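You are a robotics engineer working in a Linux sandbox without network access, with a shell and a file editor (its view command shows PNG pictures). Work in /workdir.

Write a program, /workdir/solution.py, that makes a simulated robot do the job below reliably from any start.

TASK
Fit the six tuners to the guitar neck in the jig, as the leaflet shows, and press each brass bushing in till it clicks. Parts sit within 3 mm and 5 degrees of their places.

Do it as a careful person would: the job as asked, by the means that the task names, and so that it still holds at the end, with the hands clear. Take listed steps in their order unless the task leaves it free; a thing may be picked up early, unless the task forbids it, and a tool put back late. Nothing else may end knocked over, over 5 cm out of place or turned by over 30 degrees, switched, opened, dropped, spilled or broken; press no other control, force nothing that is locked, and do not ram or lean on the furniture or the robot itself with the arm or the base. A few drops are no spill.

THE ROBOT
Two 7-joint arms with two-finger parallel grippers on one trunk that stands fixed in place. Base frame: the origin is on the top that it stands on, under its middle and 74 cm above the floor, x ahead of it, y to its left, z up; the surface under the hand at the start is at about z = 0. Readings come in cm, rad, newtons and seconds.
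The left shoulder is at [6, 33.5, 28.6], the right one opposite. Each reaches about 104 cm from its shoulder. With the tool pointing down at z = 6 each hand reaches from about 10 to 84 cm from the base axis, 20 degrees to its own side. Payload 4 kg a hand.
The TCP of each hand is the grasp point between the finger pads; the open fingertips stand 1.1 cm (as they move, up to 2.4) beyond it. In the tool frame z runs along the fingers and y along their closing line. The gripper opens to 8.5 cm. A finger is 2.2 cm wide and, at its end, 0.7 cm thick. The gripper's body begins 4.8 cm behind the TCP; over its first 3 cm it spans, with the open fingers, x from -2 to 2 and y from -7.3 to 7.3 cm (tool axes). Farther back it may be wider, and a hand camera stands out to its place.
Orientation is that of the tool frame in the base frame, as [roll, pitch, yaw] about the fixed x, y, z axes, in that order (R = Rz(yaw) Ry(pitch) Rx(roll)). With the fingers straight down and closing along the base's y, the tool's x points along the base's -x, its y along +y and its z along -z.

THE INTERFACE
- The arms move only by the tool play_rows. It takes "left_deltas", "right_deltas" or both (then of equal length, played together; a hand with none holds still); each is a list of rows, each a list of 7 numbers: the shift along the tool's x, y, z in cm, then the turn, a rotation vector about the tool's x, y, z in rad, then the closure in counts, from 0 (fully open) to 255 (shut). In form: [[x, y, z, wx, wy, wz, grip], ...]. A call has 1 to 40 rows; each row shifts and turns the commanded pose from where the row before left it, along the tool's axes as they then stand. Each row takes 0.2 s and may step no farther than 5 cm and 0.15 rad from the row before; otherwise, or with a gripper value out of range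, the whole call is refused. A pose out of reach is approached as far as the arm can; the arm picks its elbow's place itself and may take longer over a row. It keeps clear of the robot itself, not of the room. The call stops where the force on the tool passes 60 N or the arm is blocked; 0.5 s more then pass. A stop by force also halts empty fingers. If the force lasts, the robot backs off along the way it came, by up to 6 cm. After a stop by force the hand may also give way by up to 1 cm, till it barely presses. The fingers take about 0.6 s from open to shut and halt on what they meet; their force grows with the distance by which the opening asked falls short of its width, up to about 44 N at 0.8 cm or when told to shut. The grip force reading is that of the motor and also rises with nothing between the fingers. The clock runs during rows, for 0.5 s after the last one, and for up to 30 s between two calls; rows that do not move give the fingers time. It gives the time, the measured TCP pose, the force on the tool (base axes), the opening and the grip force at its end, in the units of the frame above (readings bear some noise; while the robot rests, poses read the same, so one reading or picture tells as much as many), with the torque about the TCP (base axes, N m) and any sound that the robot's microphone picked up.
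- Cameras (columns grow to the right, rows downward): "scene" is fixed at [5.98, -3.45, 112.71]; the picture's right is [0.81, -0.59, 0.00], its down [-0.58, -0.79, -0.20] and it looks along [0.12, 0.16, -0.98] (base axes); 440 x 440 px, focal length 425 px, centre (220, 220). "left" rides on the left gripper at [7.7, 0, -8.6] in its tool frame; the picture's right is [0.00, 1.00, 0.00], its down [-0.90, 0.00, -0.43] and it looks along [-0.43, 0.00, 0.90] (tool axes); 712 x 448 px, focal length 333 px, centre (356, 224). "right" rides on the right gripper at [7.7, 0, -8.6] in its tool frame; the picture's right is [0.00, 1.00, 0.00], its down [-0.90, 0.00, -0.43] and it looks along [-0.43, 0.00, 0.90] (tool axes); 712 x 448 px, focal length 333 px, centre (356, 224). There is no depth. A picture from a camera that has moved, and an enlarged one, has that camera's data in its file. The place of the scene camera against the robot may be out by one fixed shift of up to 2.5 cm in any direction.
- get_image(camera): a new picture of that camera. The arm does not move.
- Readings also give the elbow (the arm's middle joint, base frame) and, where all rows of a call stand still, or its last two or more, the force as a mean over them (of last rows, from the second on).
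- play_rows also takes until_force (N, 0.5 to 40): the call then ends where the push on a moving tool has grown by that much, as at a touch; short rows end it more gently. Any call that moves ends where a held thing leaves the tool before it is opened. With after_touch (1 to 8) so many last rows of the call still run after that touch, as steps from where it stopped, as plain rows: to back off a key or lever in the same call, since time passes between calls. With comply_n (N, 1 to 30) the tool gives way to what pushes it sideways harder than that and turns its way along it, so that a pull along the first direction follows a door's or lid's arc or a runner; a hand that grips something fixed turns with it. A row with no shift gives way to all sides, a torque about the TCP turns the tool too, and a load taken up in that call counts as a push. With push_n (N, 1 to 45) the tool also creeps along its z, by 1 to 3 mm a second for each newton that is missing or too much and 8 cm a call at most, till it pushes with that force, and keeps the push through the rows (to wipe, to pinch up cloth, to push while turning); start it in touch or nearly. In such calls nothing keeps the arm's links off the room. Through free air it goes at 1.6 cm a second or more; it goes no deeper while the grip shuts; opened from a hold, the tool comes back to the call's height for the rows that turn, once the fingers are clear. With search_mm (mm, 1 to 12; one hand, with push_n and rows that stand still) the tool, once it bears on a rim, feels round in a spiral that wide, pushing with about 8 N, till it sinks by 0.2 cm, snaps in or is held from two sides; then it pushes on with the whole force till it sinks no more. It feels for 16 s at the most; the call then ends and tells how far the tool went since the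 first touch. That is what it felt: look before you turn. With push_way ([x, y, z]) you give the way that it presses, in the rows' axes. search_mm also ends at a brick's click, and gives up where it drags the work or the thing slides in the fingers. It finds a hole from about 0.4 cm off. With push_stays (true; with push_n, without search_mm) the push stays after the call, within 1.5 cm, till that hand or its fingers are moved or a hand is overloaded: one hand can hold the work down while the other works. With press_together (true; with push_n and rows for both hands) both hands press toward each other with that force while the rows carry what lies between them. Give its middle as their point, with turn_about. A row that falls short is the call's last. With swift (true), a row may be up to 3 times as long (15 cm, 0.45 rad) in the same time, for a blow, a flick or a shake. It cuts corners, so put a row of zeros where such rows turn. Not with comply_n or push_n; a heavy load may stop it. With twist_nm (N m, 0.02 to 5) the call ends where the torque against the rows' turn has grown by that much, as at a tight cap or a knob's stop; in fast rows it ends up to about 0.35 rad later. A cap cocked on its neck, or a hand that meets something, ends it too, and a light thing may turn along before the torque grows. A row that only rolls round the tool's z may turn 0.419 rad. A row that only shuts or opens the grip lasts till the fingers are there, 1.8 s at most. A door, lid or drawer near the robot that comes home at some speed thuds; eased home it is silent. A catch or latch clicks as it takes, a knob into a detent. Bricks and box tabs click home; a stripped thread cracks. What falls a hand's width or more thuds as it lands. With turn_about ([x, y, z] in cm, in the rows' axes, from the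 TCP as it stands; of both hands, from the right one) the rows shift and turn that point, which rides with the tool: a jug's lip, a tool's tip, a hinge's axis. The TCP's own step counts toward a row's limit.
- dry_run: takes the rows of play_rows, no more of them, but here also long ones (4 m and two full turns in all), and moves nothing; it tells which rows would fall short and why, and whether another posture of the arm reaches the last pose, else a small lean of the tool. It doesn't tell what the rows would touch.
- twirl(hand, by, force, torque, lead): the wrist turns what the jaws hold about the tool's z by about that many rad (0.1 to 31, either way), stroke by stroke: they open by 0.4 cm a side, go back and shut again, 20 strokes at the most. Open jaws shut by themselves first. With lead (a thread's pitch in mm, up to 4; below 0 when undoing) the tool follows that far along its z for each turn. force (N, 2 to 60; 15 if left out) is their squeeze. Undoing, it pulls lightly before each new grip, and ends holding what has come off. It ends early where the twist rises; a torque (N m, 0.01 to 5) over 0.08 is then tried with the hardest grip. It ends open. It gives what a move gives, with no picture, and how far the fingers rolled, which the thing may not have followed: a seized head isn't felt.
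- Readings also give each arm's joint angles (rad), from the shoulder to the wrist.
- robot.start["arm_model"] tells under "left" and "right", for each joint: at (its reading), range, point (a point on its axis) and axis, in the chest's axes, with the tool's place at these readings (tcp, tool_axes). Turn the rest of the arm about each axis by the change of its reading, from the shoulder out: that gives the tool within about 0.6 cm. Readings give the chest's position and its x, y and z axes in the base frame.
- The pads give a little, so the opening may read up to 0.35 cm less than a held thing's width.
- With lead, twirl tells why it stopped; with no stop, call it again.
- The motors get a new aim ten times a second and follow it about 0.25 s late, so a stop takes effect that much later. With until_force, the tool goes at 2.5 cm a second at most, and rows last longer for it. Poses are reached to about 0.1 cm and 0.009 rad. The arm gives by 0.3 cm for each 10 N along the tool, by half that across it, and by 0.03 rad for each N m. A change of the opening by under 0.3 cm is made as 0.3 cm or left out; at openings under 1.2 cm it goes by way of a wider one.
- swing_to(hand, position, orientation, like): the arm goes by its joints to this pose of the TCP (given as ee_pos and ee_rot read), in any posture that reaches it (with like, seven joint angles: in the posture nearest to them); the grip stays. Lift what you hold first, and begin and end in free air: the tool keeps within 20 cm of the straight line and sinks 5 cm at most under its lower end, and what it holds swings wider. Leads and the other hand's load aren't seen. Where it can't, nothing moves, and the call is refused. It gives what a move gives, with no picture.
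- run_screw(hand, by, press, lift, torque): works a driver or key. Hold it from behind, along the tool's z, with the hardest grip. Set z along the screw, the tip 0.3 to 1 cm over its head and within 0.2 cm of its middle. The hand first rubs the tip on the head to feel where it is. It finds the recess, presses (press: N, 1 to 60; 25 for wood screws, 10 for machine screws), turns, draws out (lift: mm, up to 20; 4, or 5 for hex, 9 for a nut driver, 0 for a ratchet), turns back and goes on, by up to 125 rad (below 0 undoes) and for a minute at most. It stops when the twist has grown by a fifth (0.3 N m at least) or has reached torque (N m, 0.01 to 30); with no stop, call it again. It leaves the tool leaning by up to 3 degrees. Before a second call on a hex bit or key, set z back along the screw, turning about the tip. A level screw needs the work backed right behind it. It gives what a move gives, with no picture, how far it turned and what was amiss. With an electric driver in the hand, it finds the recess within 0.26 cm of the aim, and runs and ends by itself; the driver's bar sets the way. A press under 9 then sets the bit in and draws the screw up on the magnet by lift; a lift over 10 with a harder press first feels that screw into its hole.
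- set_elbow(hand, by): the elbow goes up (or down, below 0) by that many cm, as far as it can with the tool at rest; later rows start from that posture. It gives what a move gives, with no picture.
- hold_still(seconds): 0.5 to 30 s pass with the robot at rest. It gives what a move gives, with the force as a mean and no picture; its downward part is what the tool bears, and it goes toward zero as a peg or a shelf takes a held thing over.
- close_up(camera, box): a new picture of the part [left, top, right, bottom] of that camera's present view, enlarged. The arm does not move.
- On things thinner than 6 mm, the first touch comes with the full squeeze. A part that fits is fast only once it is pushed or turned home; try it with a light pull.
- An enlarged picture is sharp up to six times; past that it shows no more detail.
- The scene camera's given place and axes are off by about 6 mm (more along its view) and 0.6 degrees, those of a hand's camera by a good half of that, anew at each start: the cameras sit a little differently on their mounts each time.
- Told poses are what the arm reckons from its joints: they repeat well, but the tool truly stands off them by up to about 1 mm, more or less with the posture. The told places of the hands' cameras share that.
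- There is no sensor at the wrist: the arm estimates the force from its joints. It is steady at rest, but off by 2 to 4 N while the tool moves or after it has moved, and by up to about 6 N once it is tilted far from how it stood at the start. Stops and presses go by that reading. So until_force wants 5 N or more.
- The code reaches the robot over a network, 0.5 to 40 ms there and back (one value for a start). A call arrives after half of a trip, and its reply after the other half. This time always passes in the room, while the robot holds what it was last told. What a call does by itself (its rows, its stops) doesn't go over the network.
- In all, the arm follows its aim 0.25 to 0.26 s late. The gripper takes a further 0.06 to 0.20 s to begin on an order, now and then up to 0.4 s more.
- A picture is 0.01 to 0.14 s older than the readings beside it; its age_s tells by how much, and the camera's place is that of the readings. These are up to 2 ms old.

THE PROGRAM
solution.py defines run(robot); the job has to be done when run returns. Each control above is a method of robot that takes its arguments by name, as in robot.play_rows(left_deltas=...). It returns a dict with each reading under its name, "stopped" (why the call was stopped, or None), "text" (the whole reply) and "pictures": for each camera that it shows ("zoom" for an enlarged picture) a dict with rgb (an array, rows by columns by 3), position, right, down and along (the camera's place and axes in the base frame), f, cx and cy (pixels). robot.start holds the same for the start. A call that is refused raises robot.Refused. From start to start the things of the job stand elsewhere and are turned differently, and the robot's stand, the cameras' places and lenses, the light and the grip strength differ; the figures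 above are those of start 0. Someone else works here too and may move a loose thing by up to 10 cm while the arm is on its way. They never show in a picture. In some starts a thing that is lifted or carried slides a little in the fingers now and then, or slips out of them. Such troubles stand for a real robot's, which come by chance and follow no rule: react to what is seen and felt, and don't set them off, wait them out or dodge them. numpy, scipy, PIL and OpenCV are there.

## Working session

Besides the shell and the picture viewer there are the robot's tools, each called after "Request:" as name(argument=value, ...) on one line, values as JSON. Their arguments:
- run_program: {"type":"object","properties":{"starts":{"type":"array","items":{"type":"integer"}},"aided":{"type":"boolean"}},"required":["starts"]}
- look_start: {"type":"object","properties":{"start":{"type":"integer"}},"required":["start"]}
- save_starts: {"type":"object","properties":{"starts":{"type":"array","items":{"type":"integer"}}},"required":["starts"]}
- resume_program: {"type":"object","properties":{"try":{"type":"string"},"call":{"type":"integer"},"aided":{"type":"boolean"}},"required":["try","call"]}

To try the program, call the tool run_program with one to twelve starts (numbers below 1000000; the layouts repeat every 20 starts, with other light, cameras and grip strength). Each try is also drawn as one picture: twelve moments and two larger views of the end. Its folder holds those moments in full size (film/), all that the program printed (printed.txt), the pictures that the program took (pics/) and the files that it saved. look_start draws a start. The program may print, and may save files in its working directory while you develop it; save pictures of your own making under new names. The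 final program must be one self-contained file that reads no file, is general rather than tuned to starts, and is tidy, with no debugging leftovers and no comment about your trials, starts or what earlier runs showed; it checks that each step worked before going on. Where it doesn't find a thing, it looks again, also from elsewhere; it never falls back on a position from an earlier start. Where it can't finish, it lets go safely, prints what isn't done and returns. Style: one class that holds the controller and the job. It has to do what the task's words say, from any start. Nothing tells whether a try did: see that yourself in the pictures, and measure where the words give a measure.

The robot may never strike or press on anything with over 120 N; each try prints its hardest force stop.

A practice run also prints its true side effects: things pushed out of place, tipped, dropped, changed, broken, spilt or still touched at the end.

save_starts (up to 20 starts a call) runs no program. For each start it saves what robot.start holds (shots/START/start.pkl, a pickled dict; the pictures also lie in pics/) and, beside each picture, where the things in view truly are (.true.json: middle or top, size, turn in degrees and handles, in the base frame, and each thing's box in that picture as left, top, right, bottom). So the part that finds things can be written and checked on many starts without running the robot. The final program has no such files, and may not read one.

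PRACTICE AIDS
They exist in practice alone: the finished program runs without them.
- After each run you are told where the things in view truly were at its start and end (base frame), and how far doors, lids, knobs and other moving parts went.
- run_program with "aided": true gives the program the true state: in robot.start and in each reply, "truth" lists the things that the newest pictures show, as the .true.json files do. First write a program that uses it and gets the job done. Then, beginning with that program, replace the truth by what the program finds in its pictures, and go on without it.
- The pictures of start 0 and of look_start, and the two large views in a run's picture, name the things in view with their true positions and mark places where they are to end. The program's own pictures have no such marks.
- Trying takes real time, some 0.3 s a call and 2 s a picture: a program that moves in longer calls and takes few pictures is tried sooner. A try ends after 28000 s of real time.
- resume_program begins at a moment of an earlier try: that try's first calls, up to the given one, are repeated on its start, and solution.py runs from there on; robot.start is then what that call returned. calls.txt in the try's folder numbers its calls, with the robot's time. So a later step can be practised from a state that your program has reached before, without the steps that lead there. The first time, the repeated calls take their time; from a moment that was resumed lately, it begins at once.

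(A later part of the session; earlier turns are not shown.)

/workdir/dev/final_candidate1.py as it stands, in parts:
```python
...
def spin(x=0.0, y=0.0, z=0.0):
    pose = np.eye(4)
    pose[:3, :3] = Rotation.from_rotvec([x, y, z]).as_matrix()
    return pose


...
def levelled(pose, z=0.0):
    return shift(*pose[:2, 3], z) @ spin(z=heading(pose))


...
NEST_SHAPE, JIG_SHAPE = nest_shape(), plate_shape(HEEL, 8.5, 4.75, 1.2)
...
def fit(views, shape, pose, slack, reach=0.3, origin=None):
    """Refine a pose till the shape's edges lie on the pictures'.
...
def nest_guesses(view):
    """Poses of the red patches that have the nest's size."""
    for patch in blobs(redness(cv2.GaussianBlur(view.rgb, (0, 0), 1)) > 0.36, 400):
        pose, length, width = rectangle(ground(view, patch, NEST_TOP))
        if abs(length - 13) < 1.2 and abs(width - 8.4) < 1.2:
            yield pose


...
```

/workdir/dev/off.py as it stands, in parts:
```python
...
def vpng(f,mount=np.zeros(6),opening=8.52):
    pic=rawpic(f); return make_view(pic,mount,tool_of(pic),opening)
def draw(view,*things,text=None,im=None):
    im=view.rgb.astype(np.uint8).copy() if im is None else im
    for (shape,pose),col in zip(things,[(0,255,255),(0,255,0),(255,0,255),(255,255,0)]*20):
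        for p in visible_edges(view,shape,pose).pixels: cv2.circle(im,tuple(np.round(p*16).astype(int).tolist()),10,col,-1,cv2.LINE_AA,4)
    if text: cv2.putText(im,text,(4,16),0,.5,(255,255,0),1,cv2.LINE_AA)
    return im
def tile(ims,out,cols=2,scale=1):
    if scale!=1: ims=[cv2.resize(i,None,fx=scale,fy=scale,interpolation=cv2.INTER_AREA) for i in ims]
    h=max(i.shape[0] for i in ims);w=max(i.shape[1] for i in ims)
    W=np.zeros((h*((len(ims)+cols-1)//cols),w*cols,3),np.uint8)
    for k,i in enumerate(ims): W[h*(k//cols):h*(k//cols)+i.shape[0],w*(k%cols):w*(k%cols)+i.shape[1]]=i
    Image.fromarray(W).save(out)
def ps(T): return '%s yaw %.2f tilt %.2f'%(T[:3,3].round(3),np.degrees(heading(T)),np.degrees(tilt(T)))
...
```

View /tmp/s52.jpg

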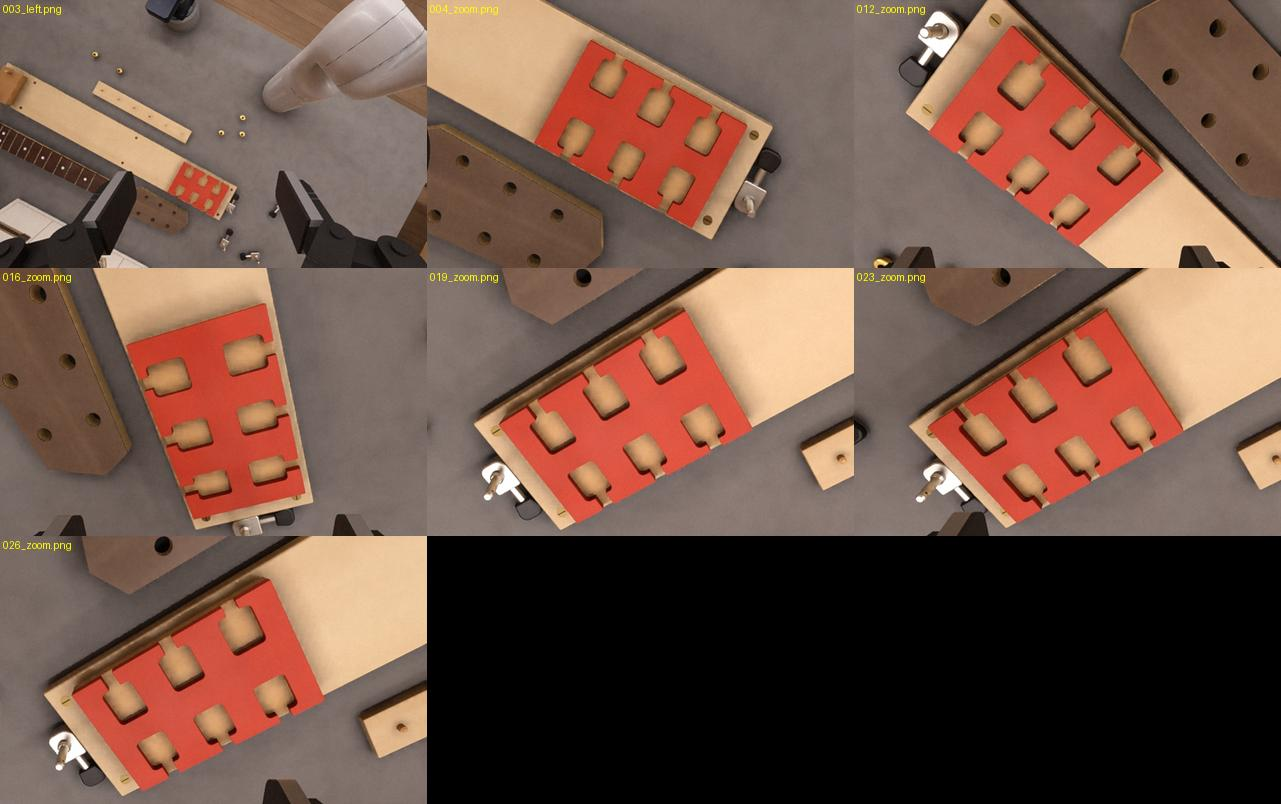

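```bash
cd /workdir && cat runs/046_start52/pics/004_zoom.json; echo; cat dev/parts/35_class.py; grep -n "NEST_SHAPE\|NEST_CORNERS" dev/parts/*.py; sed -n 1,182p dev/parts/20_shapes.py; cat dev/pd; cat dev/off.py | head -60
```

```text
{"position": [24.12, 21.91, 52.02], "right": [-0.4813, 0.8766, 0.0044], "down": [0.8766, 0.4813, -0.0037], "along": [-0.0054, 0.0021, -1.0], "f": 1140.5, "cx": 442.3, "cy": -93.0, "age_s": 0.102}
class TunerFitter:
    """Controls both arms and does the job."""

    def __init__(self, robot):
        self.robot, self.reading = robot, robot.start
        self.arms = {hand: read_arm(robot.start, hand) for hand in HANDS}
        self.aimed = {hand: self.tool(hand) for hand in HANDS}
        self.way_out = dict.fromkeys(HANDS)
        self.closure = dict.fromkeys(HANDS, 0)
        self.mount = {hand: np.zeros(6) for hand in HANDS}
        self.unreached = {hand: [] for hand in HANDS}
        self.lens = {}
        for hand in HANDS:
            view = make_view(robot.start["pictures"][hand], self.mount[hand], self.tool(hand), FULL_OPENING)
            self.lens[hand] = Record(place=inverse(self.tool(hand)) @ view.told,
                                     f=view.f, centre=view.centre, size=view.size)
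        self.jig = self.held = self.clue = None
        self.fixtures, self.parts, self.seats, self.duds, self.failed = [], [], [], [], []
        self.clicks = 0

dev/parts/20_shapes.py:138:NEST_CORNERS = np.array([(x, y, NEST_TOP) for x in (-6.5, 6.5) for y in (-4.2, 4.2)])
dev/parts/20_shapes.py:139:NEST_SHAPE, JIG_SHAPE = nest_shape(), plate_shape(HEEL, 8.5, 4.75, 1.2)
dev/parts/50_look.py:52:                close = self.look(hand, carry(guess, NEST_CORNERS), 3)
dev/parts/50_look.py:53:                pose, support = max((fit([close], NEST_SHAPE, guess @ spin(z=turn), (1, 0.5, 0.01, 0.1), 0.6)
dev/parts/50_look.py:77:            view = self.look(hand, carry(self.jig, NEST_CORNERS), 1.5)
dev/parts/50_look.py:78:            pose, support = fit([view], NEST_SHAPE, self.jig, (1, 1, 0.03, 0.1), 0.8)
dev/parts/50_look.py:80:                seen.append((view.told, carry(inverse(view.pose) @ pose, NEST_CORNERS)))
dev/parts/50_look.py:85:            corners = carry(shift(*values[6:8]) @ spin(z=values[8]), NEST_CORNERS)
dev/parts/60_handle.py:248:        base, shape = (self.jig, NEST_SHAPE) if kind is TUNER else (self.jig @ shift(z=NECK_SEAT), HEAD_SHAPE)
dev/parts/65_neck.py:62:        wide, close = self.look(watcher), self.look(watcher, carry(self.jig, NEST_CORNERS), 2.5)
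dev/parts/65_neck.py:63:        nest, support = fit([covered_by(close, *things)], NEST_SHAPE, self.jig, (0.3, 0.05, 0.002, 0.02), 0.3)
dev/parts/65_neck.py:65:        self.note("jig", wide, (NEST_SHAPE, nest), (JIG_SHAPE, board), support=backing)  #D
# ------------------------------------------------------------------ shapes

def edge_rows(first, second, one_face, other_face, sharp, step):
    """Points along an edge: place, direction, its two faces' normals, sharpness and length.

    An edge shows only on the outline (sharpness 0), with its first face (1) or with either (2).
    """
    length = np.linalg.norm(second - first)
    count = int(length / step) + 1
    places = first + np.outer((np.arange(count) + 0.5) / count, second - first)
    rest = np.r_[(second - first) / length, one_face, other_face, sharp, length / count]
    return np.hstack([places, np.tile(rest, (count, 1))])


def solid(corners, step=0.15, creases=False):
    """Edges and bounding planes of a convex body."""
    hull = ConvexHull(corners)
    rows = []
    for face, (vertices, neighbours) in enumerate(zip(hull.simplices, hull.neighbors)):
        for k, other in enumerate(neighbours):
            normals = hull.equations[[face, other], :3]
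            if face < other and normals[0] @ normals[1] < 0.9999:
                sharp = 2 * (creases and np.abs(normals[:, 2]).max() > 0.999)
                rows.append(edge_rows(*hull.points[np.delete(vertices, k)], *normals, sharp, step))
    return np.vstack(rows), np.unique(hull.equations.round(5), axis=0)


def contour(points, z, step=0.15, face=1, sharp=True):
    """Edges along a level line; the material lies to its left, under (or, face -1, over) it."""
    points = np.column_stack([points, np.full(len(points), z)])
    return np.vstack([edge_rows(a, b, face * UP, unit(np.cross(b - a, UP)), sharp, step)
                      for a, b in zip(points, points[1:])]), None


def circle(radius, x=0.0, y=0.0, sides=24):
    angles = np.linspace(0, 2 * np.pi, sides + 1)
    return np.column_stack([x + radius * np.cos(angles), y + radius * np.sin(angles)])


def lathe(*rings):
    return np.vstack([np.column_stack([circle(radius)[1:], np.full(24, z)]) for radius, z in rings])


def slab(half_outline, bottom, top, bevel):
    """Corners of a bevelled plate that is symmetric about its x axis."""
    outline = np.vstack([half_outline, np.array(half_outline) * (1, -1)])
    middle = (outline.min(0) + outline.max(0)) / 2
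    inner = middle + (outline - middle) * (1 - 2 * bevel / np.ptp(outline, axis=0))
    levels = ((inner, bottom), (outline, bottom + bevel), (outline, top - bevel), (inner, top))
    return np.vstack([np.column_stack([ring, np.full(len(ring), z)]) for ring, z in levels])


def box_corners(low, high):
    return np.array([np.where(pick, high, low) for pick in np.ndindex(2, 2, 2)], float)


def make_shape(pieces, red=False):
    edges = np.vstack([rows for rows, _ in pieces])
    owner = np.concatenate([np.full(len(rows), k) for k, (rows, _) in enumerate(pieces)])
    return Record(edges=edges, owner=owner, red=red, solids=[planes for _, planes in pieces],
                  centre=(edges[:, :3].min(0) + edges[:, :3].max(0)) / 2)


def tuner_shape():
    body = [(-1.28, 0.81), (-1.245, 0.895), (-1.16, 0.93), (0.33, 0.93), (0.58, 0.88), (0.8, 0.74),
            (0.94, 0.52), (0.99, 0.27)]
    knob = [(-2.55, 0.61), (-2.62, 0.69), (-3.4, 0.89), (-3.65, 0.88), (-3.88, 0.76), (-4.03, 0.56), (-4.09, 0.31)]
    shaft = carry(shift(z=0.52) @ spin(y=np.pi / 2), lathe((0.3, -2.6), (0.3, -1.2)))
    post, planes = solid(lathe((0.3, 1.5), (0.3, 3.67), (0.2, TUNER_HEIGHT)), creases=True)
    return make_shape([solid(slab(body, 0, 1.0, 0), creases=True), solid(slab(knob, 0.21, 0.81, 0.06)), solid(shaft),
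                       solid(lathe((0.46, 0.9), (0.46, 1.41), (0.3, 1.61))), (post[post[:, 2] > 1.51], planes)])


def bushing_shape():
    return make_shape([solid(lathe((0.41, 0), (0.47, 0.08), (0.47, BARREL + 0.1))),
                       solid(lathe((0.75, BARREL), (0.75, 1.02), (0.6, 1.08), (0.33, BUSHING_HEIGHT))),
                       contour(circle(0.32)[::-1], BUSHING_HEIGHT + 0.01), contour(circle(0.32)[::-1], -0.01, face=-1),
                       contour(circle(0.45), -0.01, face=-1)])


def nest_shape():
    lines = [[(6.5, -3.9), (6.5, 3.9)], [(-6.5, 3.9), (-6.5, -3.9)]]
    half = [[(b, 4.2), (a, 4.2)] for a, b in ((-6.2, -4.7), (-3.3, -0.7), (0.7, 3.3), (4.7, 6.2))]
    for x, y in POSTS:
        half += [[(x + 1.01, y + 0.9), (x + 1.01, y - 0.5)], [(x + 0.6, y - 1.01), (x - 0.6, y - 1.01)],
                 [(x - 1.01, y - 0.5), (x - 1.01, y + 0.9)]]
    lines += half + [np.array(line)[::-1] * (1, -1) for line in half]
    return make_shape([contour(line, z, 0.2, face, False) for line in lines
                       for z, face in ((NEST_TOP, 1), (NEST_FLOOR, -1))], red=True)


def head_pieces():
    rim = [(-8.8, -2.45), (-7.7, -3.0), (-6.7, -3.7), (6.5, -3.08), (8.15, 0.8), (7.0, 3.05),
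           (-6.7, 3.7), (-7.7, 3.0), (-8.8, 2.45)]
    return [contour(rim, HEAD_TOP, 0.3)] + [contour(circle(0.5, x, side * y)[::-1], HEAD_TOP)
                                            for x, y in POSTS for side in (-1, 1)]


def neck_half_width(x):
    return np.interp(x, (HEEL, NUT), (2.8, 2.15))


def inlay_dots():
    frets = NUT - SCALE_LENGTH * (1 - 2 ** (-np.arange(22) / 12))
    places = [(3, 0), (5, 0), (7, 0), (9, 0), (12, -1), (12, 1), (15, 0), (17, 0), (19, 0)]
    return np.array([((frets[k - 1] + frets[k]) / 2, y, BOARD_TOP) for k, y in places])


def neck_shape():
    board = [(x, side * neck_half_width(x)) for x, side in ((NUT, 1), (HEEL, 1), (HEEL, -1), (NUT, -1))]
    return make_shape(head_pieces() + [contour(board, BOARD_TOP, 0.6)]
                      + [contour(circle(0.3, x, y, 12), BOARD_TOP) for x, y, _ in DOTS])


def plate_shape(first, last, half_width, z):
    return make_shape([contour([(last, -half_width), (last, half_width), (first, half_width),
                                (first, -half_width), (last, -half_width)], z, 0.6)])


def fixtures():
    """What stands round the jig: shape, blocks, and where to begin looking for it, in the bench's frame."""
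    lean = spin(y=0.52)
    panel, shelf = ((0, -21, 0), (0.3, 21, 31)), ((0, -19, 0), (19.2, 19, 18))
    shelf_shape = make_shape([solid(box_corners(*shelf), 1.0, creases=True)])
    pins = [((x - 0.25, -0.25, 0), (x + 0.25, 0.25, 1.5)) for x in np.linspace(-11.25, 11.25, 6)]
    return [
        Record(shape=make_shape([solid(carry(lean, box_corners(*panel)), 1.0)]), pose=shift(24, 7),
               leeway=9.0, margin=9.0, turns=np.radians(np.arange(-8, 9, 2)),
               blocks=[block(lean, *panel)] + boxes(((8, -21, 0), (19.5, 21, 13)), ((15, -21, 0), (19.5, 21, 26)))),
        Record(shape=shelf_shape, pose=shift(23.5, 55), leeway=3.0, margin=3.0, turns=[0], blocks=boxes(shelf)),
        Record(shape=shelf_shape, pose=shift(23.5, -41), leeway=3.0, margin=3.0, turns=[0],
               blocks=boxes(shelf, ((1.5, -10, 0), (19.2, 12, 24)))),
        Record(shape=plate_shape(-13.5, 13.5, 1.8, 0.8), pose=shift(-10, 3) @ spin(z=np.pi / 2), leeway=2.5, margin=0.0,
               turns=[0], blocks=boxes(((-13.5, -1.8, 0), (13.5, 1.8, 0.8)), *pins))]


DOTS = inlay_dots()
NEST_CORNERS = np.array([(x, y, NEST_TOP) for x in (-6.5, 6.5) for y in (-4.2, 4.2)])
NEST_SHAPE, JIG_SHAPE = nest_shape(), plate_shape(HEEL, 8.5, 4.75, 1.2)
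HEAD_SHAPE = make_shape(head_pieces())
JIG_BLOCKS = boxes(((HEEL, -4.75, 0), (8.5, 4.75, 1.2)), ((-6.5, -4.2, 0), (6.5, 4.2, NEST_TOP)),
                   ((-56.1, -4, 0), (-51.1, 4, NECK_SEAT)), ((-54, -3.7, 0), (-53.2, 3.7, 4.7)))
NEST_SPACE = boxes(((-8, -7.5, 0), (8, 7.5, 8)))
TABLE = boxes(((-200, -200, -50), (200, 200, 0)))

# outline: the length of a part's edges that must be in sight; doubt, firm: the share that must show, loose and held.
# holds: where the jaws close (along the frame's y, or any way round its z), and how far their tips may reach past it.
# rests: the ways a part can lie, each with the number of headings to try; from one with none it topples on.
# rim, release: heights over its seat where a part first meets it, and to which it is lowered.
# play, force: how far off its seat it still goes in, and the push (N) at which it counts as stuck.
TUNER = Record(
    name="tuner", shape=tuner_shape(), count=6, mark=(-3.3, 0, 0.5), balance=(-0.5, 0, 0.8), span=4.8,
    outline=15.0, doubt=0.45, firm=0.52,
    holds=[Record(frame=shift(z=2.9), round=True, width=0.6, bites=(0.9, 0.5, 0.25), cost=0.0),
           Record(frame=shift(-0.3, 0, 0.5), round=False, width=1.86, bites=(0.9, 0.35, 0.1), cost=2.0),
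           Record(frame=shift(-3.4, 0, 0.51) @ spin(x=np.pi / 2), round=False, width=0.6, bites=(0.7, 0.3), cost=2.5)],
    rim=NEST_TOP - NEST_FLOOR, release=-0.3, play=0.07, force=6,
    rests=[(np.eye(4), 36), (shift(z=0.94) @ spin(x=np.pi / 2), 36), (shift(z=0.94) @ spin(x=-np.pi / 2), 36),
           (shift(z=0.96) @ spin(y=np.pi / 2), 24), (shift(z=3.12) @ spin(y=-0.66) @ spin(x=np.pi), 24),
           (shift(z=3.45) @ spin(y=-1.05), 0)],
    blocks=boxes(((-1.3, -0.93, 0), (1, 0.93, TUNER_BODY)), ((-4.1, -0.9, 0.2), (-2.55, 0.9, 0.82)),
                 ((-2.55, -0.3, 0.2), (-1.3, 0.3, 0.82)), ((-0.3, -0.3, 0), (0.3, 0.3, TUNER_HEIGHT))),
    balls=np.array([(x, y, 0.5, 0.55) for x in (-3.6, -2.4, -0.9, 0.5) for y in (-0.45, 0.45)] + [(0, 0, 3.3, 0.5)]))
BUSHING = Record(
    name="bushing", shape=bushing_shape(), count=6, mark=(0, 0, 0.7), balance=(0, 0, 0.7), span=2.0,
    outline=4.5, doubt=0.55, firm=0.42,
    holds=[Record(frame=shift(z=0.87), round=True, width=1.5, bites=(0.45, 0.3, 0.15), cost=0.0),
           Record(frame=shift(z=0.25), round=True, width=0.95, bites=(0.35, 0.2), cost=0.55)],
    rim=TUNER_HEIGHT - TUNER_BODY - HEAD_TOP + BARREL, release=1.0, play=0.1, force=11,
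    rests=[(np.eye(4), 1), (shift(z=0.45) @ spin(x=1.17), 18), (shift(z=0.75) @ spin(x=np.pi / 2), 18),
           (shift(z=BUSHING_HEIGHT) @ spin(x=np.pi), 1), (shift(z=0.95) @ spin(x=1.78), 0)],
    blocks=boxes(((-0.7, -0.7, 0), (0.7, 0.7, BUSHING_HEIGHT))), balls=np.array([(0, 0, 0.7, 0.75)]))
NECK = Record(
    name="neck", shape=neck_shape(), count=1,
    blocks=boxes(((-8.3, -3.7, 0), (-2, 3.7, HEAD_TOP)), ((-2, -3.48, 0), (3, 3.48, HEAD_TOP)),
                 ((3, -3.25, 0), (7, 3.25, HEAD_TOP)), ((7, -1.9, 0), (8.15, 3.05, HEAD_TOP)),
                 ((-10, -2.35, 0), (-8.3, 2.35, HEAD_TOP)), ((NUT, -2.2, 0), (-10, 2.2, 2.9)),
                 ((-33, -2.45, 0), (NUT, 2.45, 2.7)), ((HEEL, -2.8, 0), (-33, 2.8, 2.7))),
    balls=np.array([(x, y, 1.4, 1.6) for x in np.linspace(HEEL + 1.3, 6.8, 22)
                    for y in ((-1.5, 1.5) if x < NUT else (-2.4, 0, 2.4))]))


#!/bin/sh
PYTHONPATH=$PYTHONPATH:/workdir/dev exec python3 "$@"
"""offline helpers"""
import sys,json,pickle,glob,os
sys.path.insert(0,'/workdir/dev')
import numpy as np, cv2
from PIL import Image
np.set_printoptions(precision=3,suppress=True,linewidth=170)
ns={}
for f in sorted(glob.glob('/workdir/dev/parts/[123]*.py')):
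    if 'class' not in os.path.basename(f): exec(compile(open(f).read(),f,'exec'),globals())
def tool_of(pic):
    T=shift(*pic['position']); T[:3,:3]=Rotation.from_matrix(np.column_stack([pic[k] for k in ('right','down','along')])).as_matrix()
    M=shift(*CAMERA_IN_TOOL)@spin(y=-CAMERA_PITCH)@spin(z=np.pi/2)
    return T@inverse(M)
def vpk(f,mount=np.zeros(6),opening=8.52):
    pic=pickle.load(open(f,'rb'))[0]; return make_view(pic,mount,tool_of(pic),opening)
def rawpic(f):
    f=f.rsplit('.',1)[0]; pic={k:(np.array(v) if isinstance(v,list) else v) for k,v in json.load(open(f+'.json')).items()}; pic['rgb']=np.array(Image.open(f+'.png').convert('RGB')); return pic
def vpng(f,mount=np.zeros(6),opening=8.52):
    pic=rawpic(f); return make_view(pic,mount,tool_of(pic),opening)
def draw(view,*things,text=None,im=None):
    im=view.rgb.astype(np.uint8).copy() if im is None else im
    for (shape,pose),col in zip(things,[(0,255,255),(0,255,0),(255,0,255),(255,255,0)]*20):
        for p in visible_edges(view,shape,pose).pixels: cv2.circle(im,tuple(np.round(p*16).astype(int).tolist()),10,col,-1,cv2.LINE_AA,4)
    if text: cv2.putText(im,text,(4,16),0,.5,(255,255,0),1,cv2.LINE_AA)
    return im
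def tile(ims,out,cols=2,scale=1):
    if scale!=1: ims=[cv2.resize(i,None,fx=scale,fy=scale,interpolation=cv2.INTER_AREA) for i in ims]
    h=max(i.shape[0] for i in ims);w=max(i.shape[1] for i in ims)
    W=np.zeros((h*((len(ims)+cols-1)//cols),w*cols,3),np.uint8)
    for k,i in enumerate(ims): W[h*(k//cols):h*(k//cols)+i.shape[0],w*(k%cols):w*(k%cols)+i.shape[1]]=i
    Image.fromarray(W).save(out)
def ps(T): return '%s yaw %.2f tilt %.2f'%(T[:3,3].round(3),np.degrees(heading(T)),np.degrees(tilt(T)))
def opk(f):
    w,poses,tag=pickle.load(open(f,'rb')); v=Record(**w); v.rgb=v.rgb.astype(np.float32); v.tone=np.log(v.rgb+20); return v,poses
def gam(v,g=.55): return (255*(v.rgb/255)**g).astype(np.uint8)
```

```bash
cd /workdir && cat > /tmp/n52.py <<'E'
from off import *
P='/workdir/runs/046_start52/pics/'
wide=vpng(P+'003_left.png'); close=vpng(P+'004_zoom.png')
ims=[]
for guess in nest_guesses(wide):
    print('guess',ps(guess))
    fits=[fit([close], NEST_SHAPE, guess @ spin(z=turn), (1, 0.5, 0.01, 0.1), 0.6) for turn in (0,np.pi)]
    for p,s in fits: print('  ',ps(p),round(s,3)); ims.append(draw(close,(NEST_SHAPE,p),text=str(round(s,2))))
    jig=levelled(max(fits,key=lambda i:i[1])[0])
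for n in ('012','016','019','023','026'):
    v=vpng(P+n+'_zoom.png')
    p,s=fit([v], NEST_SHAPE, jig, (1, 1, 0.03, 0.1), 0.8)
    print(n,ps(p),round(s,3)); ims.append(draw(v,(NEST_SHAPE,p),text=n+' '+str(round(s,2))))
tile(ims[:6],'/tmp/n52.png',2,0.9)
E
dev/pd /tmp/n52.py
```

```text
guess [37.697 25.385  0.   ] yaw 90.13 tilt 0.00
   [37.7   25.392 -0.048] yaw 90.16 tilt 0.73 0.748
   [37.697 25.389 -0.039] yaw -89.85 tilt 0.77 0.702
012 [36.675 26.371  0.057] yaw 89.83 tilt 0.70 0.682
016 [37.808 25.947  0.008] yaw 89.90 tilt 0.39 0.707
019 [37.816 24.831  0.827] yaw 88.40 tilt 6.72 0.147
023 [37.626 24.708  0.503] yaw 88.25 tilt 5.85 0.16
026 [37.99  24.824  0.995] yaw 88.94 tilt 6.20 0.151
```

View /tmp/n52.png

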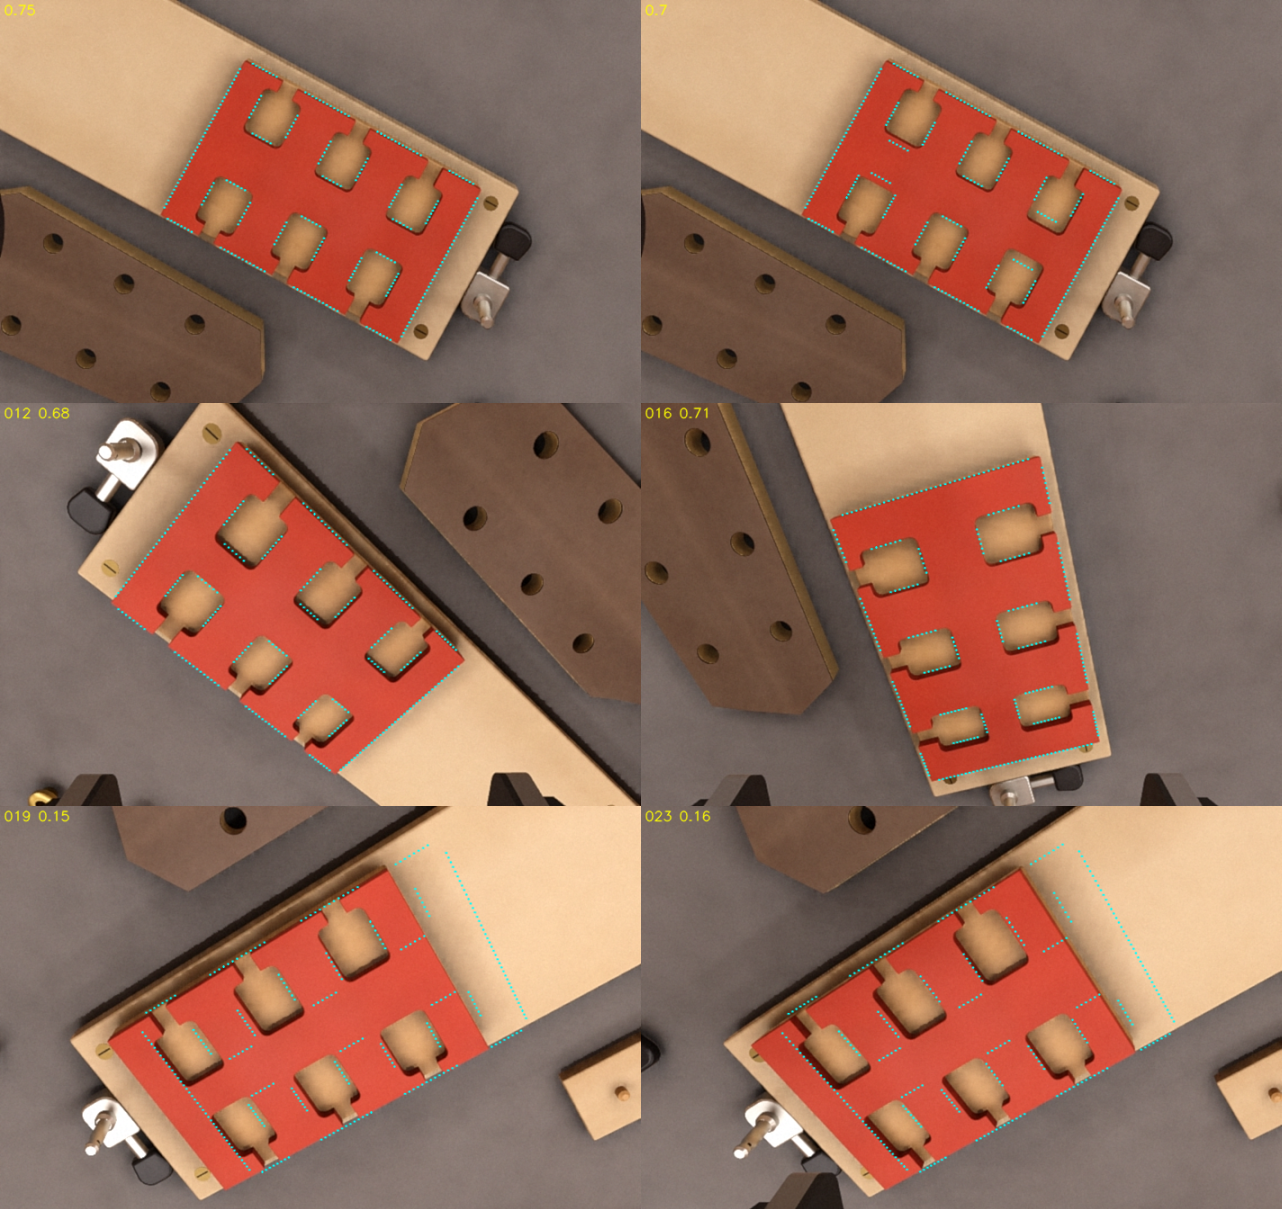

